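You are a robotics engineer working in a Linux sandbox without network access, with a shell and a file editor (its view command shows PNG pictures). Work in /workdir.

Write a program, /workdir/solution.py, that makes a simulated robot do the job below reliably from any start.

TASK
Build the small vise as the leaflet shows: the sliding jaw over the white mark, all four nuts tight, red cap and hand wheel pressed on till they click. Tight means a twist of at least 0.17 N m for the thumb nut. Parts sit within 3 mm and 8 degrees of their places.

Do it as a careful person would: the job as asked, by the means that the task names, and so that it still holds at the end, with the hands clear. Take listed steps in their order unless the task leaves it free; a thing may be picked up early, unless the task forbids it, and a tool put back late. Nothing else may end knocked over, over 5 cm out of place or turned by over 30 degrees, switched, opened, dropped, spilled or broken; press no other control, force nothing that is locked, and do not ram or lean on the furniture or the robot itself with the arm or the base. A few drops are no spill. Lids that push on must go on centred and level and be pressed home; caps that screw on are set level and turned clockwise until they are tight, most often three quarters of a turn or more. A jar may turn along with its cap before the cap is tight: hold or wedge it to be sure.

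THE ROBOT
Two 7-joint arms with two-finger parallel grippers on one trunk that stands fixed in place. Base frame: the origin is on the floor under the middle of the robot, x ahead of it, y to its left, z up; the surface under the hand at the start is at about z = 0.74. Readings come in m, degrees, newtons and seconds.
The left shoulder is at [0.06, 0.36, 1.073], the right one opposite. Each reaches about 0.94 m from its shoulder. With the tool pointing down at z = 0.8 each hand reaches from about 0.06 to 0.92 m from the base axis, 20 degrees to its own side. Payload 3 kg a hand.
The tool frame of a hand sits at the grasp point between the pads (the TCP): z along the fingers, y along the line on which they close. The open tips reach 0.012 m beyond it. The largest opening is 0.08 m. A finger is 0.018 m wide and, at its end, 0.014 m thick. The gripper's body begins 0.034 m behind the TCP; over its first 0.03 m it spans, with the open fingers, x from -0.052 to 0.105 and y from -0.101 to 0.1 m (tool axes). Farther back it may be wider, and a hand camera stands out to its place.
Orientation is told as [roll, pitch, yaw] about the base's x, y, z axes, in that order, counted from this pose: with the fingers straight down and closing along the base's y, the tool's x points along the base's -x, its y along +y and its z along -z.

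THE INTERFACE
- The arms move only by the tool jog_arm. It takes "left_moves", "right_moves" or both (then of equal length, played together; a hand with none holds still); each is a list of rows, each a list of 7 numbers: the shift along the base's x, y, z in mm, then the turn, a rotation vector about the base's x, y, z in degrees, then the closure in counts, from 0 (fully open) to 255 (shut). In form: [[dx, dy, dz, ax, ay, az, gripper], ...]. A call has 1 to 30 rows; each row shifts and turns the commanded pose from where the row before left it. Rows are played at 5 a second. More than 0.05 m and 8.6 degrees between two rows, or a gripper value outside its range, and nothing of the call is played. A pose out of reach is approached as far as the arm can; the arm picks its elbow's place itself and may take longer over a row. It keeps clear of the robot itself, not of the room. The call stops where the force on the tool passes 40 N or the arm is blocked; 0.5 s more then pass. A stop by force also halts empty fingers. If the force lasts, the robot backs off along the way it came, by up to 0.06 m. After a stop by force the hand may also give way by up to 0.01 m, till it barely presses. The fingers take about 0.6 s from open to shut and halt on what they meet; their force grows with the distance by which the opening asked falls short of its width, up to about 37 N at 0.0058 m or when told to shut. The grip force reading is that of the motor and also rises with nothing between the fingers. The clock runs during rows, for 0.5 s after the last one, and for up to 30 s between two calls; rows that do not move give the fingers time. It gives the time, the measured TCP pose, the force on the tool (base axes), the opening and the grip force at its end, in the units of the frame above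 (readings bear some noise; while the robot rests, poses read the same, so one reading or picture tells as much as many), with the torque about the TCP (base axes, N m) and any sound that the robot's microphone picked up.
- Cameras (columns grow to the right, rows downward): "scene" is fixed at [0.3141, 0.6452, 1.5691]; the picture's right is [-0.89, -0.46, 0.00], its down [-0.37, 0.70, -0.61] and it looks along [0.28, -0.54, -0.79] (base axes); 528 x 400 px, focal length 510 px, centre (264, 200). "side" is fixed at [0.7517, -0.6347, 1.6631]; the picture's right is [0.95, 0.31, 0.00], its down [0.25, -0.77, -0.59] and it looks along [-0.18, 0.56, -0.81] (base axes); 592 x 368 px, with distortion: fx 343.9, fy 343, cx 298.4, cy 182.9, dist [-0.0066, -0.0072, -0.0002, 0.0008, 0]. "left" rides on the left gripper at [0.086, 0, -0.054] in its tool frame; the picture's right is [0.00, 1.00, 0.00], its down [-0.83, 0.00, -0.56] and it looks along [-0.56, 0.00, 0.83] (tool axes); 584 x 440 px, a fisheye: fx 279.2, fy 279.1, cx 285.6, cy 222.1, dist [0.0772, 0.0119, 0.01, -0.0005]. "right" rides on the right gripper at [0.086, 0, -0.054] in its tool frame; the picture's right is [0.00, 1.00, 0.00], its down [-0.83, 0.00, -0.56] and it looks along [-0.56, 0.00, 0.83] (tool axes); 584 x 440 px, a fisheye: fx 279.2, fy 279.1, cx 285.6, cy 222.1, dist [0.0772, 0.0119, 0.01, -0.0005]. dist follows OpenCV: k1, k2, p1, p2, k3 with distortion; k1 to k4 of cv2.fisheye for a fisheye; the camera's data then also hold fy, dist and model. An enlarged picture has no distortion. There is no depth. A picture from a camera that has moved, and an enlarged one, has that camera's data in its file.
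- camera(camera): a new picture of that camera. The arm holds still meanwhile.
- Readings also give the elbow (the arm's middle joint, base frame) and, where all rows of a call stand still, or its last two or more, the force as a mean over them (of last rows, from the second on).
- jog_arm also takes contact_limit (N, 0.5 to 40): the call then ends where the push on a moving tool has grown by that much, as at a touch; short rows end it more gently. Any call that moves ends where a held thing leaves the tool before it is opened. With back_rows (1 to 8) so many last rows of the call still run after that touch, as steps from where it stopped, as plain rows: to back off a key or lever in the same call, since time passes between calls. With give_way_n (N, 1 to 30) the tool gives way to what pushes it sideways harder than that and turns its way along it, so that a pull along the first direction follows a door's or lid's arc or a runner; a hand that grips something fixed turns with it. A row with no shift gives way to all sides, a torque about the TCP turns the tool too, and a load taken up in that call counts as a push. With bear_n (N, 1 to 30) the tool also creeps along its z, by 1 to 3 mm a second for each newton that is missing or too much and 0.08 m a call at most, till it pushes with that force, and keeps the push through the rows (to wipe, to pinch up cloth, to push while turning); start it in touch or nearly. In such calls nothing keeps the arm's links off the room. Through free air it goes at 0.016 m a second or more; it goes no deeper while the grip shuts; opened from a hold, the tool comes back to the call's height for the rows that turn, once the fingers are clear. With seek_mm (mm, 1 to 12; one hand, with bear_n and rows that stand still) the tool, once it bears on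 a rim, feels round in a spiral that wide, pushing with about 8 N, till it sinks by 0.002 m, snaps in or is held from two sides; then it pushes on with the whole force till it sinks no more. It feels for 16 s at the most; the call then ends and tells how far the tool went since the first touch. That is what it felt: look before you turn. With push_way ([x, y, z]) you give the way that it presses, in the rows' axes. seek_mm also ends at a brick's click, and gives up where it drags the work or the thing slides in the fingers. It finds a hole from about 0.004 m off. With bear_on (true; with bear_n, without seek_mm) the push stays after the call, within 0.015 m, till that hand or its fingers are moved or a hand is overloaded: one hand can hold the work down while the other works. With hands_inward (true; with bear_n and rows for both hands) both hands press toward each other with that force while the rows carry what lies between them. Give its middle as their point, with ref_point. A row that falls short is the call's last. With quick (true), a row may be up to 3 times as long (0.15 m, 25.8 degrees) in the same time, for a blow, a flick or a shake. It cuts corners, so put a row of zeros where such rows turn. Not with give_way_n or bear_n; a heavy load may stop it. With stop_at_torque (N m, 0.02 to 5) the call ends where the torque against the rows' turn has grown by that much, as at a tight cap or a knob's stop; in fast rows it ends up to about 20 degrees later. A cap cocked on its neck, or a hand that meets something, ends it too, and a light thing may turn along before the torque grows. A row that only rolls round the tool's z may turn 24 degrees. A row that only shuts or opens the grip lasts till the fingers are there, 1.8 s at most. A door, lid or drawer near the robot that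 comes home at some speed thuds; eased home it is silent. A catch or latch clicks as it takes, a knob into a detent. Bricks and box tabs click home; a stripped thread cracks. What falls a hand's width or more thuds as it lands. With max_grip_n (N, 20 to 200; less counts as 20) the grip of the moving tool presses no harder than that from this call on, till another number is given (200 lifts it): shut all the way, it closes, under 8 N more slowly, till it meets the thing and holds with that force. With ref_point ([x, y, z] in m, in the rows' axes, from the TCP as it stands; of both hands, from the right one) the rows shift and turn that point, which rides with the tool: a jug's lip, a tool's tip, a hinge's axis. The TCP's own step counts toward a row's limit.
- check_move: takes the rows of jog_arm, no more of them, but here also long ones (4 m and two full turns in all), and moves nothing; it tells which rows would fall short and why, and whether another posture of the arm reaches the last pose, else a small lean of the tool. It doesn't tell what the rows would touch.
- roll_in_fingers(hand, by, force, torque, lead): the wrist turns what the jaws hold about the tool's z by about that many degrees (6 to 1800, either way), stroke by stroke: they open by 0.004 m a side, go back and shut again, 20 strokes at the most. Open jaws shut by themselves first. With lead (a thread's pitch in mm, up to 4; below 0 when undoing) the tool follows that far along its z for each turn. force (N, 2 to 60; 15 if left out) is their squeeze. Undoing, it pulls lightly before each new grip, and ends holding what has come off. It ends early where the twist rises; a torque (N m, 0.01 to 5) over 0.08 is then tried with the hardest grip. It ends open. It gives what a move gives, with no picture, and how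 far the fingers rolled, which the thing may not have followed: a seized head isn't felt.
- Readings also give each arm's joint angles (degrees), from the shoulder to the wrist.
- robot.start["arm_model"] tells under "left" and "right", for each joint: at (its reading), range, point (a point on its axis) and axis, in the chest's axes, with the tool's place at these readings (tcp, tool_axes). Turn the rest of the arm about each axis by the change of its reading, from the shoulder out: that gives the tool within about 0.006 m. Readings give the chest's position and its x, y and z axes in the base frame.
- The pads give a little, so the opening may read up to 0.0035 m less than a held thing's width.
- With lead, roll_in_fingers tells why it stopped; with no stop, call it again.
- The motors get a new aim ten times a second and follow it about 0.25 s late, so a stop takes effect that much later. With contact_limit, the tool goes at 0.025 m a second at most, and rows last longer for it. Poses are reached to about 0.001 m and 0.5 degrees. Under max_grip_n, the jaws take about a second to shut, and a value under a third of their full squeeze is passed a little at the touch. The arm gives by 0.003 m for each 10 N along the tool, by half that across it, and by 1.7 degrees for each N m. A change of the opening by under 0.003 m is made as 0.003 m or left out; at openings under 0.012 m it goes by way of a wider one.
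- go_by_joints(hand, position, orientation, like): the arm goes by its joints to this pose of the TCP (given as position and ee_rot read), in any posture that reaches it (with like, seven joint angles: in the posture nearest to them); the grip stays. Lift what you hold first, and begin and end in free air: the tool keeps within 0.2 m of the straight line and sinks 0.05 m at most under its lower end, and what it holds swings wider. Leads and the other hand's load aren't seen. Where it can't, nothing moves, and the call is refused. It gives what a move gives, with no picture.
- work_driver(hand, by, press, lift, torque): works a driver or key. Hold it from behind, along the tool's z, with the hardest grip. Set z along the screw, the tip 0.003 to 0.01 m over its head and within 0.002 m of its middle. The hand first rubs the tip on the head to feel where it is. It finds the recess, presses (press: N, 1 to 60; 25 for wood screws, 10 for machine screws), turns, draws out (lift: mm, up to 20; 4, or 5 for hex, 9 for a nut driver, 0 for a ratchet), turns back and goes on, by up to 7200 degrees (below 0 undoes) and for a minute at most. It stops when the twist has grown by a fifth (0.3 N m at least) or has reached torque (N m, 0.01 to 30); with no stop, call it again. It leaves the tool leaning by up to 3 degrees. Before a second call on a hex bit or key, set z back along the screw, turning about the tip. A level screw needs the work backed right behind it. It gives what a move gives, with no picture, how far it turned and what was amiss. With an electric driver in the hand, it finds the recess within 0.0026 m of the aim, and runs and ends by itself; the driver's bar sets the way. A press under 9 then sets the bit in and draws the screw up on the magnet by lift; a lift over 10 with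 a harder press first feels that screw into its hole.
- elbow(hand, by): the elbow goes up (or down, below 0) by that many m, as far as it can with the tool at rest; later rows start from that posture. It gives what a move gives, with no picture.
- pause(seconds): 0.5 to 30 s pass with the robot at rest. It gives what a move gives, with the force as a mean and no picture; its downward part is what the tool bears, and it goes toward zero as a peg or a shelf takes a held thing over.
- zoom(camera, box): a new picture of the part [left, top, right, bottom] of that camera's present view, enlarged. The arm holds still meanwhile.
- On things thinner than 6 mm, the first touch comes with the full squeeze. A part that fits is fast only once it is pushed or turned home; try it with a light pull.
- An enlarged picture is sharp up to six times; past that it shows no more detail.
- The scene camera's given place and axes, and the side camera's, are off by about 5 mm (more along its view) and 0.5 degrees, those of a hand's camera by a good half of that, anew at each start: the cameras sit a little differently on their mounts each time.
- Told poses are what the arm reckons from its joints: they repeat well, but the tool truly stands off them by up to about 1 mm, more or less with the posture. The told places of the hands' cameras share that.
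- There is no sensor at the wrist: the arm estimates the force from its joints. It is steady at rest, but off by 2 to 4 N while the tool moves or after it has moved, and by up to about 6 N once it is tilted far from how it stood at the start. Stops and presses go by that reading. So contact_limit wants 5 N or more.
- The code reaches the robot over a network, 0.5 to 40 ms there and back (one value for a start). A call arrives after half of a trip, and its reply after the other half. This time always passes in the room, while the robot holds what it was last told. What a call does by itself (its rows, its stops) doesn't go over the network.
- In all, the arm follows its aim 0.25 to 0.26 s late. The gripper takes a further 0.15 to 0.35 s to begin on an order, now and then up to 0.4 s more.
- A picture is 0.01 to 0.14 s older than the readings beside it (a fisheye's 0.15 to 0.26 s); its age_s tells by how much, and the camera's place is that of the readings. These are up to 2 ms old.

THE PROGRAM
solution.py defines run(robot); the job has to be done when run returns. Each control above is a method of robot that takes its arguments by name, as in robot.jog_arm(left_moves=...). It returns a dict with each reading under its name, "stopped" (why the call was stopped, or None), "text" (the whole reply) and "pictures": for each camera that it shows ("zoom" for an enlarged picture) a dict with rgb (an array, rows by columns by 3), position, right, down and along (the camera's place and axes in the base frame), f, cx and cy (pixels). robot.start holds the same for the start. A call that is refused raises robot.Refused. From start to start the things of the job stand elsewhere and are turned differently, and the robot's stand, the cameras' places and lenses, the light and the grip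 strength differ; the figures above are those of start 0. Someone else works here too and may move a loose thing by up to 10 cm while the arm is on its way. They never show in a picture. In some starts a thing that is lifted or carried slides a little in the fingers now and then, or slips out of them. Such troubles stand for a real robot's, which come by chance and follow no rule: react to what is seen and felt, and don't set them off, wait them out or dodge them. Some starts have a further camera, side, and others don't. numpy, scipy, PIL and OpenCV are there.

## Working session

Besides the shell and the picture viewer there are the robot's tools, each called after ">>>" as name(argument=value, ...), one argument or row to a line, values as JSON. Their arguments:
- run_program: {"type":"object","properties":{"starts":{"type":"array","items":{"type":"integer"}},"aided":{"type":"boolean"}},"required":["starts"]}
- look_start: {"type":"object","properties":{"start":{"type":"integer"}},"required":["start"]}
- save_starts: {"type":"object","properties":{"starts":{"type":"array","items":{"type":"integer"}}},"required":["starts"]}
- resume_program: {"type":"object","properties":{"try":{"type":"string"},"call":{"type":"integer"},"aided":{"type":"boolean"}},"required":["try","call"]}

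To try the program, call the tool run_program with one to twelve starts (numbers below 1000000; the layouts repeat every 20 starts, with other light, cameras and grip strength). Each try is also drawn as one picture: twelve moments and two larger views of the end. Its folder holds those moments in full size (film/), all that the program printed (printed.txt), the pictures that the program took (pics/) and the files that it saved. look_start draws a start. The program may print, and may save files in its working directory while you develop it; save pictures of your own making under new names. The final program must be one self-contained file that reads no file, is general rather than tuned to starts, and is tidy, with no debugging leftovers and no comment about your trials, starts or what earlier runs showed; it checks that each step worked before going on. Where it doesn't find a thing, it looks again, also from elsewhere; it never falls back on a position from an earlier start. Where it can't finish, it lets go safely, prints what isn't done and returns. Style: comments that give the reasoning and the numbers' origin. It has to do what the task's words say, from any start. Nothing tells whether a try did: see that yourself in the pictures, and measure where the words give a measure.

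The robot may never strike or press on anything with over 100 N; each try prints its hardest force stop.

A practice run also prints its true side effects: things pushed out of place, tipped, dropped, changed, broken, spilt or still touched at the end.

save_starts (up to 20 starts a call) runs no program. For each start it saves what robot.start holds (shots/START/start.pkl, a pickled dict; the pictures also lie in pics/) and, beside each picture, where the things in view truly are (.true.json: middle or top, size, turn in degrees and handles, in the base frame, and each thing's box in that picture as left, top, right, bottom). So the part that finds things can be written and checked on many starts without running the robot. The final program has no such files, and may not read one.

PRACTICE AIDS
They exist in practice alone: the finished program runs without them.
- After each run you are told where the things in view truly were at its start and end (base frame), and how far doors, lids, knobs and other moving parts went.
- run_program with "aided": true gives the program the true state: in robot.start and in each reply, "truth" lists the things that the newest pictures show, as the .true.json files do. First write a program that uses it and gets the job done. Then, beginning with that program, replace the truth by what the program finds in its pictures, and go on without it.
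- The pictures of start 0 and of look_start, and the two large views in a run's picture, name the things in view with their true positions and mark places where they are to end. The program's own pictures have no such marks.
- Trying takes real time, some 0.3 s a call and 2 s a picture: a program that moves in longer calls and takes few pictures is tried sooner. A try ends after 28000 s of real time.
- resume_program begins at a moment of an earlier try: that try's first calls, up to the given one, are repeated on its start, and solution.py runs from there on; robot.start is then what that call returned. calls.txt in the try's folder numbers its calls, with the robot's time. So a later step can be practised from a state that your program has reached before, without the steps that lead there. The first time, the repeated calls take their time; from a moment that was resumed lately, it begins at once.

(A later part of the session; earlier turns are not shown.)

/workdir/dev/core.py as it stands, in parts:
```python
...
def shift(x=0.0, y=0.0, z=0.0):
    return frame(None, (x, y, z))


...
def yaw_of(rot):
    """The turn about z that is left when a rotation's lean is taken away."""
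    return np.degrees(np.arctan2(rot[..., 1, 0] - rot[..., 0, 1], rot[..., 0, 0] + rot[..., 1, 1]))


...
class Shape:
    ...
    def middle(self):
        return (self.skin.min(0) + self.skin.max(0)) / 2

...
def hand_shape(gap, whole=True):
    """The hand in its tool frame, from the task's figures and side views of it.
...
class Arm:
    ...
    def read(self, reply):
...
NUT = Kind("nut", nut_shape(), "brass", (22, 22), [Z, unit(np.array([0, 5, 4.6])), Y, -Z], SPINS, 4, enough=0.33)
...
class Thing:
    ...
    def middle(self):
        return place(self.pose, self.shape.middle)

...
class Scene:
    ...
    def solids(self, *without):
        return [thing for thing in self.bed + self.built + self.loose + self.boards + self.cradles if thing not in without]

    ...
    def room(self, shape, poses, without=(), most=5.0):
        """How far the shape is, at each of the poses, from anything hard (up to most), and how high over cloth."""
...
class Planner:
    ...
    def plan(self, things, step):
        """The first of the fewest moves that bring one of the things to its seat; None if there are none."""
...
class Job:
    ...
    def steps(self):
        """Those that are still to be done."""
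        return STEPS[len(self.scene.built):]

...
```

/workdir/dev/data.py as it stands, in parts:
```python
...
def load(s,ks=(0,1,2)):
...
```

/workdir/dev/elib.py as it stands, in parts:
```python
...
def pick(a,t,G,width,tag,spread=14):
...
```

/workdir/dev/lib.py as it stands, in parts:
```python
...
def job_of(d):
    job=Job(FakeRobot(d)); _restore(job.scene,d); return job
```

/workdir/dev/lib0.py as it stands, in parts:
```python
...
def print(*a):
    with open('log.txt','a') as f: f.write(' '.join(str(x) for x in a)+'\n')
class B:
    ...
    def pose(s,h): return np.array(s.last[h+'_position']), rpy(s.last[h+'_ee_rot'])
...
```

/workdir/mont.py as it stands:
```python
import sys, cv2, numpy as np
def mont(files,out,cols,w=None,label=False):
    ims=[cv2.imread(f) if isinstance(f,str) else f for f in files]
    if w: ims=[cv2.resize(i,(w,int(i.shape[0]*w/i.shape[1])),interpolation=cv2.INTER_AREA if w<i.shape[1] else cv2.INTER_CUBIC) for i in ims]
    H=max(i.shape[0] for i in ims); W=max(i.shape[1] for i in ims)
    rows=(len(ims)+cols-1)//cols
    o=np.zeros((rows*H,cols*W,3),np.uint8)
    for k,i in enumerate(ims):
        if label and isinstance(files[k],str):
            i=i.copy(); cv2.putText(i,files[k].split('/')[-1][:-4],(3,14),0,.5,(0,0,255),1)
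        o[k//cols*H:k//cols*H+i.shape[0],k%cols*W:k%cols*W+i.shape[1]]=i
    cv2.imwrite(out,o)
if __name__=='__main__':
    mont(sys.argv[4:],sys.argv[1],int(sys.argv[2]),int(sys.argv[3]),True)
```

```bash
cd /workdir && ls runs/026_start28 | head -70; grep -n "met something" -B8 runs/026_start28/log.txt | head -70; cat dev/lib.py; cat dev/debug.py
```

```text
calls.txt
d001_inspect.jpg
d001_inspect.pkl
d002_inspect.jpg
d002_inspect.pkl
d003_sight.jpg
d003_sight.pkl
d004_sight.jpg
d004_sight.pkl
d005_check.jpg
d005_check.pkl
d006_inspect.jpg
d006_inspect.pkl
d007_inspect.jpg
d007_inspect.pkl
d008_sight.jpg
d008_sight.pkl
d009_sight.jpg
d009_sight.pkl
d010_check.jpg
d010_check.pkl
d011_inspect.jpg
d011_inspect.pkl
d012_sight.jpg
d012_sight.pkl
d013_sight.jpg
d013_sight.pkl
d014_check.jpg
d014_check.pkl
d015_inspect.jpg
d015_inspect.pkl
d016_sight.jpg
d016_sight.pkl
d017_sight.jpg
d017_sight.pkl
d018_inspect.jpg
d018_inspect.pkl
d019_inspect.jpg
d019_inspect.pkl
d020_sight.jpg
d020_sight.pkl
d021_sight.jpg
d021_sight.pkl
d022_inspect.jpg
d022_inspect.pkl
d023_inspect.jpg
d023_inspect.pkl
d024_inspect.jpg
d024_inspect.pkl
d025_inspect.jpg
d025_inspect.pkl
d026_inspect.jpg
d026_inspect.pkl
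d027_inspect.jpg
d027_inspect.pkl
d028_inspect.jpg
d028_inspect.pkl
d029_inspect.jpg
d029_inspect.pkl
d030_inspect.jpg
d030_inspect.pkl
d031_inspect.jpg
d031_inspect.pkl
d032_inspect.jpg
d032_inspect.pkl
d033_inspect.jpg
d033_inspect.pkl
d034_inspect.jpg
d034_inspect.pkl
d035_inspect.jpg
148-   inspect nut moved [ 0.71  0.11 -1.27] axis 1.8 up 44.0 share 0.66
149-     pic 26
150-   inspect nut moved [ 0.77  0.04 -1.35] axis 1.8 up 44.0 share 0.68
151-     pic 27
152-   settled True [ 490.44 -281.09  745.32] r[44.81 18.73 42.69]
153- move right nut final cost 5.0 w 24 hold [ 0.  0. 16.] pick [ 498.81 -289.36  756.16] 47 put [ 593.65 -141.92  817.79] 0
154-   # 532 jog_arm stopped in row 12 (right hand): the force on the tool changed by as much as was asked; the commanded pose now lies on the row's line, as far along as the tool got  
155-  gripped n 533 pos [ 503.9 -295.6  763.4] off [ 5.09 -6.24  7.24] [-0.38  0.   -0.47] F [-0.7  0.2  0.9] T [ 0.2  -0.34  0.17] gap 39.6
156:TROUBLE nut the fingers met something call 533
--
159-   inspect nut moved [ 1.18  0.79 -1.86] axis 1.4 up 44.0 share 0.67
160-     pic 28
161-   inspect nut moved [ 1.2   0.81 -1.93] axis 1.5 up 44.0 share 0.69
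162-     pic 29
163-   settled True [ 490.43 -281.11  745.25] r[44.84 18.64 42.49]
164- move right nut final cost 7.8 w 24 hold [ 0.  0. 16.] pick [ 498.78 -289.41  756.08] 47 put [ 593.65 -141.92  817.79] 0
165-   # 602 jog_arm stopped in row 12 (right hand): the force on the tool changed by as much as was asked; the commanded pose now lies on the row's line, as far along as the tool got  
166-  gripped n 603 pos [ 505.2 -295.4  763.2] off [ 6.42 -5.99  7.12] [-0.39 -0.   -0.25] F [-0.3  0.6  0. ] T [ 0.1  -0.1  -0.09] gap 39.6
167:TROUBLE nut the fingers met something call 603
--
170-   inspect nut moved [ 1.06 -0.01 -1.81] axis 1.1 up 44.1 share 0.68
171-     pic 30
172-   inspect nut moved [ 1.13  0.01 -1.95] axis 1.1 up 44.0 share 0.69
173-     pic 31
174-   settled True [ 490.31 -281.24  745.25] r[44.85 18.61 42.42]
175- move right nut final cost 11.7 w 24 hold [ 0.  0. 16.] pick [ 498.65 -289.56  756.08] 47 put [ 593.65 -141.92  817.79] 0
176-   # 672 jog_arm stopped in row 12 (right hand): the force on the tool changed by as much as was asked; the commanded pose now lies on the row's line, as far along as the tool got  
177-  gripped n 673 pos [ 506.  -296.1  763.4] off [ 7.35 -6.54  7.32] [-0.19 -0.48  0.01] F [-0.6  1.9 -0.5] T [ 0.09 -0.18  0.1 ] gap 39.6
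178:TROUBLE nut the fingers met something call 673
--
181-   inspect nut moved [ 0.88 -0.61 -1.45] axis 2.1 up 44.0 share 0.67
182-     pic 32
183-   inspect nut moved [ 0.86 -0.56 -1.5 ] axis 2.2 up 43.9 share 0.69
184-     pic 33
185-   settled True [ 490.45 -281.5   745.29] r[44.8  18.77 42.8 ]
186- move right nut final cost 15.3 w 24 hold [ 0.  0. 16.] pick [ 498.85 -289.75  756.13] 47 put [ 593.56 -141.8   818.04] 0
187-   # 742 jog_arm stopped in row 12 (right hand): the force on the tool changed by as much as was asked; the commanded pose now lies on the row's line, as far along as the tool got  
188-  gripped n 743 pos [ 504.3 -295.   763.2] off [ 5.45 -5.25  7.07] [-0.4  -0.12  0.05] F [-1.9  1.5  1.9] T [-0.01 -0.41  0.05] gap 39.6
189:TROUBLE nut the fingers met something call 743
--
192-   inspect nut moved [ 1.11  0.77 -1.84] axis 1.1 up 44.1 share 0.65
193-     pic 34
194-   inspect nut moved [ 1.15  0.77 -1.96] axis 1.1 up 44.0 share 0.66
195-     pic 35
196-   settled True [ 490.41 -280.85  745.29] r[44.83 18.66 42.54]
197- move right nut final cost 17.7 w 24 hold [ 0.  0. 16.] pick [ 498.76 -289.14  756.13] 47 put [ 593.56 -141.8   818.04] 0
198-   # 812 jog_arm stopped in row 12 (right hand): the force on the tool changed by as much as was asked; the commanded pose now lies on the row's line, as far along as the tool got  
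199-  gripped n 813 pos [ 505.5 -294.8  763.2] off [ 6.74 -5.66  7.07] [-0.26 -0.26 -0.3 ] F [-1.4  3.2  2.4] T [-0.04 -0.41  0.2 ] gap 39.6
200:TROUBLE nut the fingers met something call 813
--
203-   inspect nut moved [ 1.16  0.07 -1.75] axis 1.2 up 44.1 share 0.67
204-     pic 36
205-   inspect nut moved [ 1.2   0.11 -1.9 ] axis 1.2 up 44.1 share 0.66
206-     pic 37
207-   settled True [ 490.27 -280.74  745.28] r[44.85 18.57 42.34]
208- move right nut final cost 21.1 w 24 hold [ 0.  0. 16.] pick [ 498.59 -289.07  756.12] 47 put [ 593.56 -141.8   818.04] 0
209-   # 882 jog_arm stopped in row 12 (right hand): the force on the tool changed by as much as was asked; the commanded pose now lies on the row's line, as far along as the tool got  
210-  gripped n 883 pos [ 505.2 -296.   763.9] off [ 6.61 -6.93  7.78] [-0.04  0.24 -0.16] F [-1.2  1.3  0.6] T [ 0.04 -0.31  0.08] gap 39.6
211:TROUBLE nut the fingers met something call 883
--
214-   inspect nut moved [ 1.09 -0.25 -1.98] axis 2.2 up 44.1 share 0.66
215-     pic 38
216-   inspect nut moved [ 1.01 -0.28 -2.02] axis 2.2 up 44.1 share 0.68
217-     pic 39
218-   settled True [ 490.15 -280.9   745.25] r[44.82 18.65 42.54]
219- move right nut final cost 24.2 w 24 hold [ 0.  0. 16.] pick [ 498.5  -289.19  756.09] 47 put [ 593.37 -141.97  817.66] 0
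220-   # 952 jog_arm stopped in row 12 (right hand): the force on the tool changed by as much as was asked; the commanded pose now lies on the row's line, as far along as the tool got  
221-  gripped n 953 pos [ 505.7 -295.5  763.6] off [ 7.2  -6.31  7.51] [-0.04 -0.04  0.01] F [-2.2  2.8  3. ] T [ 0.03 -0.45  0.1 ] gap 39.6
222:TROUBLE nut the fingers met something call 953
--
import os,sys,glob,pickle
os.environ['OMP_NUM_THREADS']='1'
exec(open('/workdir/dev/core.py').read().replace('#DEBUG',''))
exec(open('/workdir/dev/debug.py').read())
def log(*a): print(*a)
KINDS=_KINDS()
def shots(pattern,kind=None):
    for f in sorted(glob.glob('/workdir/runs/'+pattern)):
        d=pickle.load(open(f,'rb'))
        if kind is None or d.get('kind')==kind:
            sc=Scene(); _restore(sc,d); yield f[14:-4],d,sc,_unpack(d['view'])
class FakeRobot:
    def __init__(s,d):
        s.start=dict(d['start']); s.start['pictures']=pickle.load(open('/workdir/shots/0/start.pkl','rb'))['pictures']; s.n=0
def job_of(d):
    job=Job(FakeRobot(d)); _restore(job.scene,d); return job
# ---- debug layer (never part of the final file) ----
import pickle as _pk, time as _tm
np.set_printoptions(precision=2,suppress=True,linewidth=200)
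def log(*a):
    with open('log.txt','a') as f: f.write(' '.join(str(x) for x in a)+'\n')
def ps(T): return f"{T[:3,3]} r{turn_of(T[:3,:3])}"
def draw(view,items,name):
    im=view.rgb[:,:,::-1].copy()
    for (shape,pose,others),col in zip(items,[(0,0,255),(0,255,0),(255,0,255),(0,255,255)]*9):
        P,_=view.outline(shape,pose,others)
        for u in view.project(place(pose,P)): cv2.circle(im,(int(u[0]*16),int(u[1]*16)),14,col,-1,cv2.LINE_AA,4)
    cv2.imwrite(name,im)
class Spy:
    def __init__(s,r):
        s.r=r; s.start=dict(r.start)
        if 'left' not in (s.start.get('pictures') or {}) or 'arm_model' not in s.start:
            o=_pk.load(open('/workdir/shots/0/start.pkl','rb')); s.start['pictures']=o['pictures']; s.start.setdefault('arm_model',o['arm_model'])
        s.t0=_tm.time(); s.Refused=r.Refused; s.n=0; s.truth=r.start.get('truth'); s.time=0
    def __getattr__(s,k):
        f=getattr(s.r,k)
        def call(**a):
            s.n+=1; rep=f(**a); s.time=rep.get('time',s.time)
            if rep.get('truth'): s.truth=rep['truth']
            odd=[l for l in rep.get('text','').split('\n') if not l.startswith(('time','left_','right_','chest','stops so far','left joints allow','right joints allow','every row')) and 'wrist_force' not in l[:40]]
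            if odd and k!='zoom': log('   #',s.n,k,' | '.join(odd)[:400],rep.get('left_joint angles') if 'short' in str(odd) else '',rep.get('right_joint angles') if 'short' in str(odd) else '')
            return rep
        return call
_N=[0]
def st(a,tag,goal=None):
    log(tag,'n',a.robot.n,'pos',a.pose[:3,3],*(('off',a.pose[:3,3]-goal[:3,3],turn_of(a.pose[:3,:3]@goal[:3,:3].T)) if goal is not None else ()),'F',a.force,'T',a.torque,'gap',round(a.gap,1))
def _pack(v): return dict(jpg=cv2.imencode('.jpg',v.rgb,[cv2.IMWRITE_JPEG_QUALITY,98,cv2.IMWRITE_JPEG_SAMPLING_FACTOR,cv2.IMWRITE_JPEG_SAMPLING_FACTOR_444])[1],f=v.f,cx=v.centre[0]+.5,cy=v.centre[1]+.5,pose=v.pose,tool=v.tool,gap=v.gap,grey=v.grey)
def _unpack(d): return View(dict(d,rgb=cv2.imdecode(d['jpg'],1)),d['pose'],d['tool'],d['gap'],d['grey'])
_JOB=[None]
def debug_shot(view,items,tag,**more):
    _N[0]+=1; _pk.dump(dict(_dump(_JOB[0]),view=_pack(view),poses=[i[1] for i in items],**more),open(f'd{_N[0]:03d}_{tag}.pkl','wb')); draw(view,items,f'd{_N[0]:03d}_{tag}.jpg'); log('     pic',_N[0])
def debug_move(m):
    log(' move',m.arm.side,m.thing.kind.name,'final' if m.final else 'REGRASP','cost',round(float(m.cost),1),'w',m.width,'hold',m.hold[:3,3],'pick',m.pick[:3,3],round(angle(m.pick[:3,2],-Z)),'put',m.put[:3,3],round(angle(m.put[:3,2],-Z)))
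def debug_inspect(job,arm,view,thing,pose,share):
    log('   inspect',thing.kind.name,'moved',place(pose,thing.shape.middle)-thing.middle,'axis',round(angle(pose[:3,2],thing.pose[:3,2]),1),'up',round(angle(pose[:3,2],Z),1),'share',round(share,2))
    debug_shot(view,[(thing.shape,pose,job.scene.solids(thing))],'inspect',kind=thing.kind.name,prior=thing.pose)
_KINDS=lambda:{k.name:k for k in PARTS+[BED,JAW_BOARD,FITTINGS_BOARD]}
def _dump(job):
    sc=job.scene
    return dict(top=sc.chart.top,heights=sc.heights,cams=[(a.camera,a.grey) for a in job.arms],start={k:v for k,v in job.arms[0].robot.start.items() if k not in('pictures','truth')},**{k:[(x.kind.name if x.kind else k,x.pose) for x in getattr(sc,k)] for k in('bed','built','loose','boards','cradles','leaflet')})
def debug_survey(job,views):
    log('SURVEY',' '.join(f"{x.kind.name}{np.round(x.middle).astype(int)}/{angle(x.pose[:3,2],Z):.0f}/{getattr(x,'share',(0,))[0]:.2f}" for x in job.scene.bed+job.scene.boards+job.scene.loose))
    _pk.dump(dict(_dump(job),views=[_pack(v) for v in views]),open(f'survey{job.arms[0].robot.n}.pkl','wb'))
def debug_state(job):
    if job.scene.chart: _pk.dump(_dump(job),open(f'state{job.arms[0].robot.n}.pkl','wb'))
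def _restore(sc,d):
    K=_KINDS(); sc.chart=Chart.__new__(Chart); sc.chart.top=d['top']; sc.heights=d['heights']
    for k in('bed','built','loose','boards','cradles','leaflet'):
        setattr(sc,k,[Thing(K[n].shape,p,K[n]) if n in K else Thing(cradle_shape() if k=='cradles' else leaflet_shape(),p) for n,p in d.get(k,[])])
RESUME=None
def debug_begin(job):
    _JOB[0]=job
    if RESUME:
        d=_pk.load(open(RESUME,'rb')); _restore(job.scene,d); job.fresh=True
        for a,(c,g) in zip(job.arms,d['cams']): a.camera,a.grey=c,g
```

```bash
cd /workdir && cat src/10_geometry* src/20_shapes*
```

```text
# ---------------------------------------------------------------------------------------------
# Geometry. Lengths are in mm, angles in degrees, poses are 4 x 4 matrices.
# ---------------------------------------------------------------------------------------------

X, Y, Z = np.eye(3)


def frame(rot=None, at=(0, 0, 0)):
    pose = np.eye(4)
    if rot is not None:
        pose[:3, :3] = rot
    pose[:3, 3] = at
    return pose


def shift(x=0.0, y=0.0, z=0.0):
    return frame(None, (x, y, z))


def moved(poses, by):
    """The pose, or each of many, shifted along the base's axes."""
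    poses = np.array(poses, float)
    poses[..., :3, 3] += by
    return poses


def turn(vector):
    return Rotation.from_rotvec(np.asarray(vector, float), degrees=True).as_matrix()


def turn_of(rot):
    return Rotation.from_matrix(rot).as_rotvec(degrees=True)


def unit(v):
    return v / (norm(v, axis=-1, keepdims=True) + 1e-12)


def angle(a, b):
    return float(np.degrees(np.arccos(np.clip(unit(a) @ unit(b), -1, 1))))


def wrap(degrees):
    return (degrees + 180) % 360 - 180


def swing(a, b):
    """The smallest turn that takes direction a to direction b."""
    axis = np.cross(a, b)
    if norm(axis) < 1e-9:
        axis = np.cross(a, X if abs(a[0]) < 0.9 else Y)
    return turn(unit(axis) * angle(a, b))


def heading(v):
    return np.degrees(np.arctan2(v[..., 1], v[..., 0]))


def yaw_of(rot):
    """The turn about z that is left when a rotation's lean is taken away."""
    return np.degrees(np.arctan2(rot[..., 1, 0] - rot[..., 0, 1], rot[..., 0, 0] + rot[..., 1, 1]))


def place(pose, points):
    return np.asarray(points, float) @ pose[:3, :3].T + pose[:3, 3]


def unplace(pose, points):
    return (np.asarray(points, float) - pose[:3, 3]) @ pose[:3, :3]


def place_each(poses, points):
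    return points @ poses[:, :3, :3].transpose(0, 2, 1) + poses[:, None, :3, 3]


def grid(*axes):
    return np.stack(np.meshgrid(*axes, indexing="ij"), -1).reshape(-1, len(axes))


def sphere(count):
    """Evenly spread directions (a Fibonacci spiral)."""
    k = np.arange(count) + 0.5
    z, a = 1 - 2 * k / count, k * np.pi * (3 - 5 ** 0.5)
    return np.c_[np.sqrt(1 - z * z) * np.cos(a), np.sqrt(1 - z * z) * np.sin(a), z]


class Shape:
    """A rigid thing: boxes and upright rods for its bulk, lines and rings for what a camera sees."""

    def __init__(self, step=2.0):
        self.step = step                                      # between the points of an edge
        self.boxes, self.rods = np.zeros((0, 2, 3)), np.zeros((0, 5))
        self.points, self.tangents = np.zeros((0, 3)), np.zeros((0, 3))
        self.outlined = []                                    # rods whose flanks show as edges

    def box(self, x, y, z):
        self.boxes = np.r_[self.boxes, [np.sort([x, y, z]).T]]
        return self

    def rod(self, radius, z, at=(0, 0), outline=True):
        self.rods = np.r_[self.rods, [[*at, radius, *z]]]
        if outline:
            self.outlined.append((*at, radius, *z))
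        return self

    def _spread(self, length):
        count = max(1, round(length / self.step))
        return (np.arange(count)[:, None] + 0.5) / count

    def line(self, *corners):
        for a, b in zip(np.array(corners[:-1], float), np.array(corners[1:], float)):
            points = a + self._spread(norm(b - a)) * (b - a)
            self.points = np.r_[self.points, points]
            self.tangents = np.r_[self.tangents, np.tile(unit(b - a), (len(points), 1))]
        return self

    def loop(self, corners, z):
        return self.line(*[(x, y, z) for x, y in list(corners) + [corners[0]]])

    def uprights(self, corners, z):
        for x, y in corners:
            self.line((x, y, z[0]), (x, y, z[1]))
        return self

    def prism(self, corners, z):
        return self.loop(corners, z[0]).loop(corners, z[1]).uprights(corners, z)

    def ring(self, radius, z, at=(0, 0), count=12):
        a = 2 * np.pi * self._spread(max(2 * np.pi * radius, count * self.step))
        self.points = np.r_[self.points, np.c_[radius * np.cos(a), radius * np.sin(a), 0 * a] + [*at, z]]
        self.tangents = np.r_[self.tangents, np.c_[-np.sin(a), np.cos(a), 0 * a]]
        return self

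    def edges(self, eye):
        """Points and directions of the edges that show from eye (in the shape's own frame)."""
        points, tangents = [self.points], [self.tangents]
        for x, y, radius, z0, z1 in self.outlined:
            away = eye[:2] - (x, y)
            if norm(away) > 0.25 * norm(eye):                 # seen end-on, a flank is no edge
                z = z0 + self._spread(z1 - z0) * (z1 - z0)
                for side in (-1, 1):
                    a = np.arctan2(away[1], away[0]) + side * np.arccos(min(1, radius / norm(away)))
                    points.append(np.c_[0 * z + x + radius * np.cos(a), 0 * z + y + radius * np.sin(a), z])
                    tangents.append(np.tile(Z, (len(z), 1)))
        points, tangents = np.vstack(points), np.vstack(tangents)
        shown = ~self.hides(points, eye, -0.25)
        shown &= np.abs(np.sum(unit(eye - points) * tangents, 1)) < 0.95
        return points[shown], tangents[shown]

    @lru_cache(maxsize=4000)
    def sketch(self, *way):
        """Some 80 points of the edges that show from afar that way, with their directions."""
        points, tangents = self.edges(self.middle + 350 * unit(np.array(way, float)))
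        picked = np.int32(np.linspace(0, len(points) - 1, 80))
        return np.float32([points[picked], tangents[picked]])

    def hides(self, points, eye, grow):
        """Which points' lines of sight pass through the bulk, grown by so much."""
        ray = eye - points + 1e-9
        hidden = np.zeros(len(points), bool)
        if len(self.boxes):
            a = (self.boxes[:, None, 0] - grow - points) / ray
            b = (self.boxes[:, None, 1] + grow - points) / ray
            first, last = np.minimum(a, b).max(2), np.maximum(a, b).min(2)
            hidden |= (np.maximum(first, 0) < np.minimum(last, 1)).any(0)
        if len(self.rods):
            off = points[:, :2] - self.rods[:, None, :2]
            qa, qb = np.sum(ray[:, :2] ** 2, 1), np.sum(off * ray[:, :2], 2)
            root = qb ** 2 - qa * (np.sum(off ** 2, 2) - (self.rods[:, 2:3] + grow) ** 2)
            root = np.sqrt(np.maximum(root, 0))
            a = (self.rods[:, 3:4] - grow - points[:, 2]) / ray[:, 2]
            b = (self.rods[:, 4:5] + grow - points[:, 2]) / ray[:, 2]
            first = np.maximum(np.maximum((-qb - root) / qa, np.minimum(a, b)), 0)
            hidden |= (first < np.minimum(np.minimum((-qb + root) / qa, np.maximum(a, b)), 1)).any(0)
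        return hidden

    def distance(self, points):
        """Signed distance of points from the bulk; beside edges it comes out a little short."""
        x, y, z = np.float32(points).T.copy()
        best = np.full(x.shape, np.inf, np.float32)
        for (x0, y0, z0), (x1, y1, z1) in self.boxes.tolist():
            level = np.maximum(np.maximum(x0 - x, x - x1), np.maximum(y0 - y, y - y1))
            best = np.minimum(best, np.maximum(level, np.maximum(z0 - z, z - z1)))
        for cx, cy, radius, z0, z1 in self.rods.tolist():
            level = np.sqrt((x - cx) ** 2 + (y - cy) ** 2) - radius
            best = np.minimum(best, np.maximum(level, np.maximum(z0 - z, z - z1)))
        return best.T

    def surface(self, step):
        """Points about so far apart all over the bulk's outside."""
        def ticks(a, b):
            return np.linspace(a, b, int(np.ceil((b - a) / step)) + 1)

        points = [grid(*[ticks(a, b) for a, b in box.T]) for box in self.boxes]
        for x, y, radius, z0, z1 in self.rods:
            for r in ticks(0, radius):
                a, z = grid(np.linspace(0, 2 * np.pi, 4 * int(1 + 1.6 * r / step), endpoint=False), ticks(z0, z1)).T
                points.append(np.c_[x + r * np.cos(a), y + r * np.sin(a), z])
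        points = np.unique(np.vstack(points).round(3), axis=0)
        return points[self.distance(points) > -0.01]

    @cached_property
    def skin(self):
        return self.surface(2 * self.step) if len(self.boxes) + len(self.rods) else self.points

    @cached_property
    def tips(self):
        """Points along the edges of its boxes and the rims of its rods: where it would touch a flat thing."""
        ring = np.array([turn(a * Z) @ X for a in range(0, 360, 30)])
        points = [radius * ring + (x, y, z) for x, y, radius, *ends in self.rods for z in ends]
        for box in self.boxes:
            for k in range(3):
                ticks = np.linspace(*box[:, k], int(2 + np.sqrt(np.ptp(box[:, k])) / 2.5))
                points.append(grid(*[ticks if i == k else box[:, i] for i in range(3)]))
        return np.unique(np.vstack(points), axis=0)

    @cached_property
    def middle(self):
        return (self.skin.min(0) + self.skin.max(0)) / 2

    @cached_property
    def corners(self):
        return grid(*np.c_[self.skin.min(0), self.skin.max(0)])

    @cached_property
    def radius(self):
        return norm(self.skin - self.middle, axis=1).max()


class Group(Shape):
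    """Shapes that move as one; members are pairs of a shape and its pose in the group."""

    def __init__(self, members):
        super().__init__()
        self.members = members
        self.skin = np.vstack([place(pose, shape.skin) for shape, pose in members])

    def edges(self, eye):
        found = [(pose, *shape.edges(unplace(pose, eye))) for shape, pose in self.members]
        points = np.vstack([place(pose, points) for pose, points, _ in found])
        tangents = np.vstack([tangents @ pose[:3, :3].T for pose, _, tangents in found])
        hidden = np.any([shape.hides(unplace(pose, points), unplace(pose, eye), -1.0) for shape, pose in self.members], 0)
        return points[~hidden], tangents[~hidden]


def oblong(x, y):
    return [(-x, -y), (x, -y), (x, y), (-x, y)]


def mirrored(half):
    """A closed outline from its half on the +y side."""
    return list(half) + [(x, -y) for x, y in half[::-1]]
# ---------------------------------------------------------------------------------------------
# The things' shapes. Their sizes were measured in close-up pictures, to about 0.2 mm.
# ---------------------------------------------------------------------------------------------

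TABLE = 740.0        # the top's height, as the task tells it
BOARD = 16.0         # the boards' thickness
WAYS = 42.0          # the bed's top above the table
STUD_X, STUD_Y = 84.0, 26.0
SEAT = 29.2          # the floor of the spindle's two seats
RIDE = 17.1          # the saddle's underside, when it rides on the spindle
MARK = 24.0          # the tip of the white mark on the bed's flank, from the bed's middle


def bed_shape():
    """Origin under its middle, x towards the short studs."""
    top, floor = 41.3, 12.2
    s = Shape(3.0).box((-100, 100), (-42, 42), (0, floor)).box((-100, -82.5), (-42, 42), (0, top))
    s.box((-100, -66.4), (-42, 42), (0, SEAT)).box((67.1, 100), (-42, 42), (0, SEAT))
    s.loop(oblong(100, 41.8), 1.5).uprights(oblong(100, 41.8), (1.5, top))
    for k in (-1, 1):
        s.box((-100, 100), (22 * k, 42 * k), (0, top)).box((67.1, 100), (11.3 * k, 42 * k), (0, top))
        for x in ((-100, -66.4), (67.1, 78.6), (88.7, 100)):
            s.box(x, (7.1 * k, 42 * k), (0, top))
        s.loop([(-99.8, 23.1 * k), (99.8, 23.1 * k), (99.8, 41.2 * k), (-99.8, 41.2 * k)], WAYS)
        for rim in ([(-100, 23), (-100, 0)], [(-66.4, 22), (-66.4, 7.1), (-82.5, 7.1), (-82.5, 0)],
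                    [(67.1, 22), (67.1, 7.1), (78.6, 7.1), (78.6, 11.3), (88.7, 11.3), (88.7, 7.1),
                     (100, 7.1), (100, 23)]):
            s.line(*[(x, y * k, top) for x, y in rim])
        for x, tip in ((-STUD_X, 79), (STUD_X, 63)):
            s.rod(2.9, (top, tip - 0.6), (x, STUD_Y * k)).ring(2.5, tip, (x, STUD_Y * k))
    return s


def spindle_shape():
    """Origin in the collar, z towards the stub."""
    s = Shape(6.0).rod(6, (-163.5, -148)).rod(5.4, (-148, -19)).rod(6, (-19, 29))
    s.rod(10, (-4, 4)).rod(3.9, (29, 47.5))
    for radius, z in ((6, -163.5), (5.8, -148), (5.8, -19), (10, -4), (10, 4), (6, 29), (3.9, 47.5)):
        s.ring(radius, z, count=24)
    return s


def cradle_shape():
    """The two cradles on the jaw board, in the frame of the spindle that lies in them."""
    return Shape(2.0).box((-12, 12), (-14, 0), (-133, -122)).box((-12, 12), (-14, 0), (-23, -12))


def jaw_shape(back, front, holes, bore):
    """Origin under the holes, x towards the T-slot, which is 8 deep behind lips of 3."""
    s = Shape(2.5).box((back, front - 8), (-40, 40), (0, 30)).box((back, front), (-40, 40), (0, 6))
    corners = mirrored([(back, 40), (front, 40)])
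    s.loop(corners, 0).uprights(corners, (0, 30))
    s.loop(mirrored([(back, 40), (front, 40), (front, 23.7), (front - 3, 23.7), (front - 3, 28.6),
                     (front - 8, 28.6)]), 30)
    s.line((front, -23.7, 30), (front, -23.7, 6), (front, 23.7, 6), (front, 23.7, 30))
    for k in (-1, 1):
        s.box((back, front), (28.6 * k, 40 * k), (0, 30)).box((front - 3, front), (23.7 * k, 40 * k), (0, 30))
    for y in holes:
        s.ring(bore, 30, (0, y)).ring(bore, 0, (0, y))
    return s


def keep_shape():
    s = Shape(2.5).box((-16, 16), (-40, 40), (0, 14)).prism(oblong(15.9, 40), (0, 14))
    for y in (-STUD_Y, STUD_Y):
        s.ring(3.8, 14, (0, y)).ring(3.8, 0, (0, y))
    return s


def saddle_shape():
    """Origin under the post, its slot along x."""
    s = Shape(2.0).box((-13, 13), (-21.5, 21.5), (25.5, 32.4)).box((-11.8, 11.8), (-20.3, 20.3), (25.5, 33.6))
    s.rod(6, (33.6, 64.5)).ring(6, 33.6).ring(6, 64.5).ring(4.5, 66)
    s.loop(oblong(13, 21.5), 32.4).loop(oblong(11.8, 20.3), 33.6)
    for k in (-1, 1):
        s.box((-13, 13), (6.4 * k, 21.5 * k), (0, 32.4)).line((-13, 21.5 * k, 0.8), (13, 21.5 * k, 0.8))
        s.line(*[(13 * k, y, z) for y, z in ((-21.5, 32.4), (-21.5, 0.8), (-6.4, 0.8), (-6.4, 25.5),
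                                             (6.4, 25.5), (6.4, 0.8), (21.5, 0.8), (21.5, 32.4))])
    return s


def face_shape():
    """Origin under the back of the flange, x towards the side that grips."""
    s = Shape(2.0).box((0, 3.5), (-28, 28), (0, 24)).box((0, 11.9), (-23, 23), (0, 24))
    return s.prism(mirrored([(0, 28), (3.5, 28), (3.5, 23), (11.9, 23)]), (0, 24))


def nut_shape():
    """Origin under the hub."""
    s = Shape(1.5).rod(11.8, (5, 15), outline=False).rod(7.3, (0, 5))
    s.outlined.append((0, 0, 12.4, 5, 15))                    # the knurl's ridges stand out
    for radius, z in ((11.8, 15.2), (11.8, 5), (7.5, 5), (7, 0), (4.05, 15.2), (4.05, 0)):
        s.ring(radius, z)
    return s


def cap_shape():
    """Origin in its mouth."""
    s = Shape(1.5).rod(11, (0, 12)).rod(9, (0, 14), outline=False)
    return s.ring(11, 0).ring(11, 12).ring(9, 14).ring(6.5, 0)


def wheel_shape():
    """Origin in the mouth of the hub."""
    s = Shape(2.5).rod(26.7, (13.5, 24.5)).rod(25.2, (12, 26), outline=False).rod(9.5, (0, 12))
    for radius, z in ((26.7, 13.5), (26.7, 24.5), (25.2, 12), (25.2, 26), (9.5, 0), (9.5, 12), (5, 0), (9, 26)):
        s.ring(radius, z)
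    return s


def board_shape(x, y):
    return Shape(5.0).box((-x, x), (-y, y), (0, BOARD)).prism(oblong(x, y), (0, BOARD))


def leaflet_shape():
    """An A3 card with its stand behind it. Origin in its lower edge, z up its slant."""
    return Shape(10.0).box((-6, 240), (-217, 217), (0, 303))


@lru_cache(maxsize=None)
def hand_shape(gap, whole=True):
    """The hand in its tool frame, from the task's figures and side views of it.

    Less than whole, it is just what the hand's own camera sees."""
    s = Shape(4.0).box((-20, 20), (-102, 102), (-100, -34))
    for k in (-1, 1):
        for width, thick, z in ((9.2, 14.5, (-7, 12)), (10, 19, (-15, -7)), (10.5, 23, (-23, -15)),
                                (10.5, 27, (-34, -23))):
            s.box((-width, width), (k * gap / 2, k * (gap / 2 + thick)), z)
    if whole:
        s.box((-52, -20), (-17, 17), (-100, -47)).box((66, 106), (-22, 22), (-100, -47))
        s.box((-32, 90), (-32, 32), (-125, -70)).box((-45, 45), (-90, 90), (-170, -100))
        s.rod(95, (-300, -170))
    return s


def finger_edges(gap):
    """The lines of the fingers and of the hand's body that show well in its camera."""
    s = Shape(3.0).line((18, -45, -36.1), (18, 45, -36.1))
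    s.step = 1.0                                              # the one long line is not to outvote the fingers
    for a, b in (((9.55, 1.5, 8.67), (9.71, 13.0, 8.75)), ((9.55, 9.46, 7.5), (9.67, 9.41, -6.0)),
                 ((8.5, 8.05, -6.83), (-6.0, 7.99, -6.91)), ((-7.07, 7.3, -6.97), (-6.98, 1.0, -6.83)),
                 ((9.33, 14.44, 7.0), (9.6, 14.39, -6.0)), ((9.77, 14.0, -6.88), (9.9, 10.0, -6.97)),
                 ((-8.32, 8.86, -8.32), (-9.49, 16.43, -21.38))):
        for k in (-1, 1):
            s.line(*[(x, k * (y + gap / 2), z) for x, y, z in (a, b)])
    return s
```

```bash
cd /workdir && python mont.py /tmp/m.png 2 500 runs/026_start28/d026_inspect.jpg runs/026_start28/d027_inspect.jpg; ls runs/026_start28/*.pkl | grep -v "/d0" | head -50; ls runs/026_start28/film runs/026_start28/pics | head -30; sed -n 223,275p runs/026_start28/log.txt | cut -c1-260
```

```text
runs/026_start28/state1023.pkl
runs/026_start28/state1093.pkl
runs/026_start28/state1215.pkl
runs/026_start28/state1301.pkl
runs/026_start28/state1329.pkl
runs/026_start28/state1357.pkl
runs/026_start28/state1394.pkl
runs/026_start28/state1422.pkl
runs/026_start28/state1474.pkl
runs/026_start28/state1515.pkl
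runs/026_start28/state218.pkl
runs/026_start28/state252.pkl
runs/026_start28/state279.pkl
runs/026_start28/state320.pkl
runs/026_start28/state332.pkl
runs/026_start28/state436.pkl
runs/026_start28/state468.pkl
runs/026_start28/state533.pkl
runs/026_start28/state603.pkl
runs/026_start28/state673.pkl
runs/026_start28/state743.pkl
runs/026_start28/state813.pkl
runs/026_start28/state883.pkl
runs/026_start28/state953.pkl
runs/026_start28/survey1011.pkl
runs/026_start28/survey1081.pkl
runs/026_start28/survey1151.pkl
runs/026_start28/survey122.pkl
runs/026_start28/survey1568.pkl
runs/026_start28/survey186.pkl
runs/026_start28/survey389.pkl
runs/026_start28/survey521.pkl
runs/026_start28/survey58.pkl
runs/026_start28/survey591.pkl
runs/026_start28/survey661.pkl
runs/026_start28/survey731.pkl
runs/026_start28/survey801.pkl
runs/026_start28/survey871.pkl
runs/026_start28/survey941.pkl
runs/026_start28/film:
00_0s.png
01_68s.png
02_108s.png
03_188s.png
04_307s.png
05_425s.png
06_851s.png
07_1243s.png
08_1627s.png
09_1941s.png
10_2268s.png
11_2646s.png

runs/026_start28/pics:
000_left.json
000_left.png
000_right.json
000_right.png
000_scene.json
000_scene.png
000_side.json
000_side.png
006_zoom.json
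006_zoom.png
009_zoom.json
009_zoom.png
010_zoom.json
010_zoom.png
011_zoom.json
STEP 5 nut call 953 real 2083 sim 1482
SURVEY bed[ 508 -120  779]/0/0.71 fittings board[ 499 -433  748]/0/0.89 jaw board[476 111 748]/0/0.78 nut[ 493 -286  751]/45/0.67 cap[ 538 -401  764]/0/0.85 face[330  23 747]/90/0.80 nut[ 367 -390  751]/49/0.62 sliding jaw[408  88 772]/0/0.74 saddle[518  30 79
   inspect nut moved [ 0.91  0.59 -1.88] axis 1.1 up 44.1 share 0.65
     pic 40
   inspect nut moved [ 1.11  0.45 -1.95] axis 1.2 up 44.1 share 0.67
     pic 41
   settled True [ 489.99 -280.9   745.3 ] r[44.8  18.73 42.71]
 move right nut final cost 27.9 w 24 hold [ 0.  0. 16.] pick [ 498.37 -289.17  756.14] 47 put [ 593.37 -141.97  817.66] 0
   # 1022 jog_arm stopped in row 12 (right hand): the force on the tool changed by as much as was asked; the commanded pose now lies on the row's line, as far along as the tool got  
  gripped n 1023 pos [ 504.7 -295.   763.7] off [ 6.33 -5.83  7.56] [-0.04 -0.04  0.13] F [-2.1  1.4  1.2] T [-0.01 -0.49  0.04] gap 39.6
TROUBLE nut the fingers met something call 1023
STEP 5 nut call 1023 real 2180 sim 1554
SURVEY bed[ 508 -120  780]/0/0.71 fittings board[ 498 -433  748]/0/0.88 jaw board[476 111 748]/0/0.82 nut[ 493 -285  752]/45/0.72 nut[ 366 -389  751]/49/0.66 cap[ 538 -400  764]/0/0.84 sliding jaw[409  88 772]/0/0.73 saddle[518  31 790]/0/0.73 face[482 209 769
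   inspect nut moved [ 1.63 -0.17 -2.09] axis 1.2 up 44.0 share 0.65
     pic 42
   inspect nut moved [ 1.74 -0.11 -2.2 ] axis 1.2 up 44.0 share 0.66
     pic 43
   settled True [ 490.26 -281.05  745.29] r[44.76 18.84 42.98]
 move right nut final cost 31.1 w 24 hold [ 0.  0. 16.] pick [ 498.68 -289.27  756.13] 47 put [ 593.01 -141.55  817.87] 0
   # 1092 jog_arm stopped in row 12 (right hand): the force on the tool changed by as much as was asked; the commanded pose now lies on the row's line, as far along as the tool got  
  gripped n 1093 pos [ 504.7 -295.9  763.4] off [ 6.02 -6.63  7.27] [-0.05 -0.15 -0.23] F [-1.9  1.   1.6] T [ 0.13 -0.44  0.07] gap 39.6
TROUBLE nut the fingers met something call 1093
STEP 5 nut call 1093 real 2270 sim 1628
SURVEY bed[ 508 -120  780]/0/0.71 fittings board[ 498 -431  748]/0/0.92 jaw board[475 112 748]/0/0.84 nut[ 493 -285  751]/46/0.69 nut[ 366 -389  751]/50/0.66 cap[ 537 -398  764]/0/0.84 sliding jaw[408  89 770]/1/0.82 saddle[518  31 789]/0/0.76 face[481 210 769
   inspect nut moved [ 1.03 -0.35 -1.97] axis 1.8 up 44.1 share 0.66
     pic 44
   inspect nut moved [ 1.11 -0.35 -2.22] axis 1.8 up 44.1 share 0.68
     pic 45
   settled True [ 490.09 -280.78  745.28] r[44.83 18.57 42.37]
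 move right nut REGRASP cost 6.2 w 24 hold [ 0.    2.05 15.64] pick [ 497.24 -287.93  757.38] 27 put [ 491.98 -260.53  755.64] 20
  gripped n 1165 pos [ 497.6 -288.2  757.6] off [ 0.36 -0.27  0.22] [ 0.18  0.18 -0.21] F [0.2 1.7 0.2] T [-0.12 -0.28  0.11] gap 23.3
  set down n 1169 pos [ 491.8 -260.1  756.4] off [-0.05  0.39 -0.21] [ 0.12  0.07 -0.03] F [-1.4  1.7  3.7] T [ 0.03 -0.37  0.07] gap 23.3
   inspect nut moved [-1.65  0.08 -0.16] axis 0.2 up 0.2 share 0.76
     pic 46
   settled True [ 488.25 -259.56  739.94] r[ 0.03  0.05 69.22]
 move right nut final cost 0.6 w 24 hold [ 0.   0.  13.6] pick [ 488.26 -259.56  753.54] 0 put [ 593.12 -141.46  815.4 ] 0
  gripped n 1184 pos [ 488.2 -259.2  753.4] off [-0.06  0.36 -0.14] [0.07 0.03 0.02] F [0.7 1.9 1.3] T [ 0.07 -0.08 -0.05] gap 23.7
   in hand [-0.29  0.   -0.09] r[-0.07  0.1   0.  ] 0.62 [0.3, 0.6, 0.62]
   vise [-0.   -1.16 -0.04] r[-0.18 -0.02  0.15] [0.64, 0.64, 0.64] z 740.3
     pic 47
   in hand [ 0.06  0.   -0.05] r[ 0.01 -0.01 -0.  ] 0.65 [0.26, 0.59, 0.65]
   vise [ 0.24  0.41 -0.05] r[ 0.06 -0.14 -0.07] [0.58, 0.58, 0.58] z 740.3
     pic 48
  lined up n 1193 pos [ 593.6 -142.   818.5] off [ 0.37 -0.07  0.4 ] [-0.03  0.1   0.05] F [-0.2  0.   1.1] T [ 0.13 -0.21  0.05] gap 23.7
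   # 1194 jog_arm stopped in row 3 (right hand): the force on the tool changed by as much as was asked; the commanded pose now lies on the row's line, as far along as the tool got  
  advanced n 1195 pos [ 592.6 -142.6  815.8] off [-0.63 -0.67  0.5 ] [-0.03  0.1   0.05] F [1.  0.7 2.1] T [ 0.13 -0.06  0.06] gap 23.3
   # 1196 jog_arm the right tool went since the first touch: [0.0, 0.0, 0.0] | stopped in row 5 (right hand): it sank and bears again, or is held from two sides; the commanded pose is now the measured one  
  sought n 1197 pos [ 592.6 -142.6  815.7] off [-0.61 -0.66 19.42] [-77.1  162.2    0.11] F [2.2 0.4 2.5] T [0.17 0.08 0.01] gap 23.3
  pulled n 1201 pos [ 592.6 -142.   815.7] off [0.1 0.  0. ] [-0.1  0.1  0.2] F [  5.2   1.9 -10.5] T [ 0.02 -0.08  0.11] gap 23.3
   # 1205 roll_in_fingers fingers rolled: 1080.0 | strokes: 7  
  rolled 2.7 n 1205 pos [ 593.1 -141.7  819.6] off [-0.11  0.24  6.82] [  0.29  -0.12 179.34] F [1.  0.7 2.3] T [ 0.14 -0.08 -0.17] gap 38.1
   # 1207 roll_in_fingers fingers rolled: 1062.0 | strokes: 9 | stopped: the twist at the wrist rose to the torque asked for  
  rolled -0.2 n 1207 pos [ 593.7 -141.6  811.8] off [ 0.49  0.34 -0.98] [  -0.26    0.24 -130.46] F [0.4 1.4 0.5] T [ 0.07 -0.07  0.01] gap 38.1
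```

View /tmp/m.png

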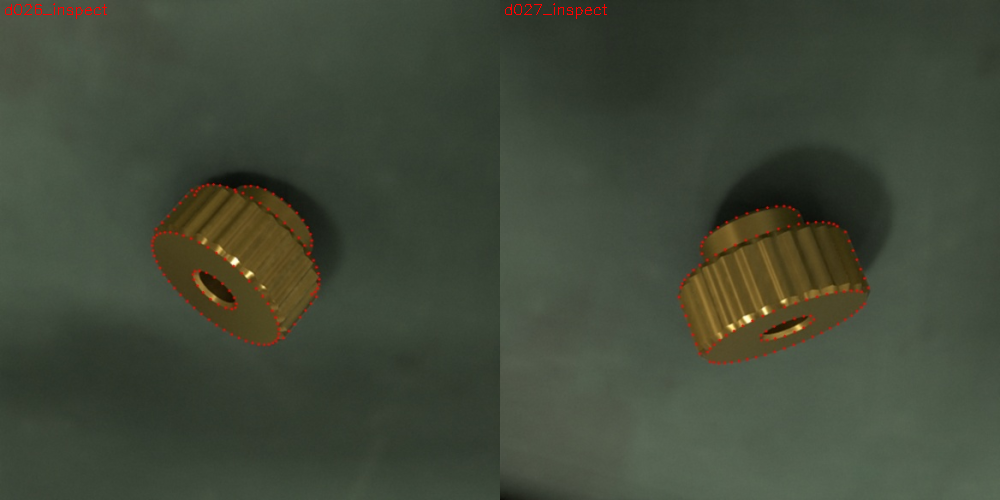

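```bash
cd /workdir && cat > dev/c28.py <<'E'
exec(open('/workdir/dev/lib.py').read())
d=pickle.load(open('/workdir/runs/026_start28/state533.pkl','rb'))
job=job_of(d); sc=job.scene
th=min([t for t in sc.loose if t.kind is NUT],key=lambda t:norm(t.middle[:2]-(490,-281)))
print(th.middle)
for t in sc.solids(): print(t.kind.name if t.kind else '-', t.middle, round(yaw_of(t.pose[:3,:3])))
m=job.planner.plan([th],job.steps[0])
print(m.pick, m.final)
for back in (0,5,11,15,20,30,40,50,70):
    p=m.pick@shift(z=-back)
    out=[]
    for t in sc.solids(th):
        r=sc.room(hand_shape(40),p[None],[x for x in sc.solids() if x is not t],60)[0][0]
        base=sc.room(hand_shape(40),p[None],sc.solids(),60)[0][0]
        if r<base: out.append((t.kind.name if t.kind else '-',round(r,1)))
    print(back, round(base,1), out)
E
OMP_NUM_THREADS=1 python dev/c28.py; sed -n 525,535p runs/026_start28/calls.txt | cut -c1-400
```

```text
[ 494.36 -284.97  750.4 ]
bed [ 508.31 -120.46  779.44] 3
spindle [ 533.98 -118.88  775.44] 93
fixed jaw [ 429.24 -124.83  797.57] 3
keep [ 592.51 -115.62  788.9 ] 3
nut [ 425.9  -150.99  819.84] 3
nut [423.09 -99.07 819.89] 3
nut [ 494.36 -284.97  750.4 ] 45
sliding jaw [408.61  89.41 769.93] -82
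cap [ 541.77 -404.52  763.77] -136
nut [ 368.91 -389.26  750.91] -142
saddle [518.24  30.47 789.59] -22
face [481.35 209.61 769.07] 0
wheel [ 576.79 -485.56  774.86] -6
face [330.25  21.67 761.62] 172
fittings board [ 501.84 -436.49  748.  ] -96
jaw board [476.06 111.34 748.  ] 87
- [577.93 119.66 762.42] -2
[[  -0.48    0.7    -0.52  498.81]
 [   0.48    0.71    0.52 -289.36]
 [   0.74    0.     -0.68  756.16]
 [   0.      0.      0.      1.  ]] True
0 1.3 []
5 4.6 [('fittings board', np.float64(2.0))]
11 8.7 [('fittings board', np.float64(1.2))]
15 11.4 [('fittings board', np.float64(3.9))]
20 14.8 [('fittings board', np.float64(7.3))]
30 21.6 [('fittings board', np.float64(14.1))]
40 28.4 [('cap', np.float64(23.8)), ('fittings board', np.float64(17.2))]
50 35.1 [('cap', np.float64(23.8)), ('fittings board', np.float64(19.1))]
70 48.7 [('cap', np.float64(24.2)), ('wheel', np.float64(42.1)), ('fittings board', np.float64(32.7))]
525 1026.9 s zoom
526 1030.7 s jog_arm
527 1031.4 s jog_arm
528 1032.4 s pause
529 1032.4 s zoom
530 1036.5 s jog_arm
531 1037.8 s jog_arm
532 1041.3 s jog_arm
533 1042.3 s pause
534 1043.0 s jog_arm
535 1044.3 s jog_arm
```

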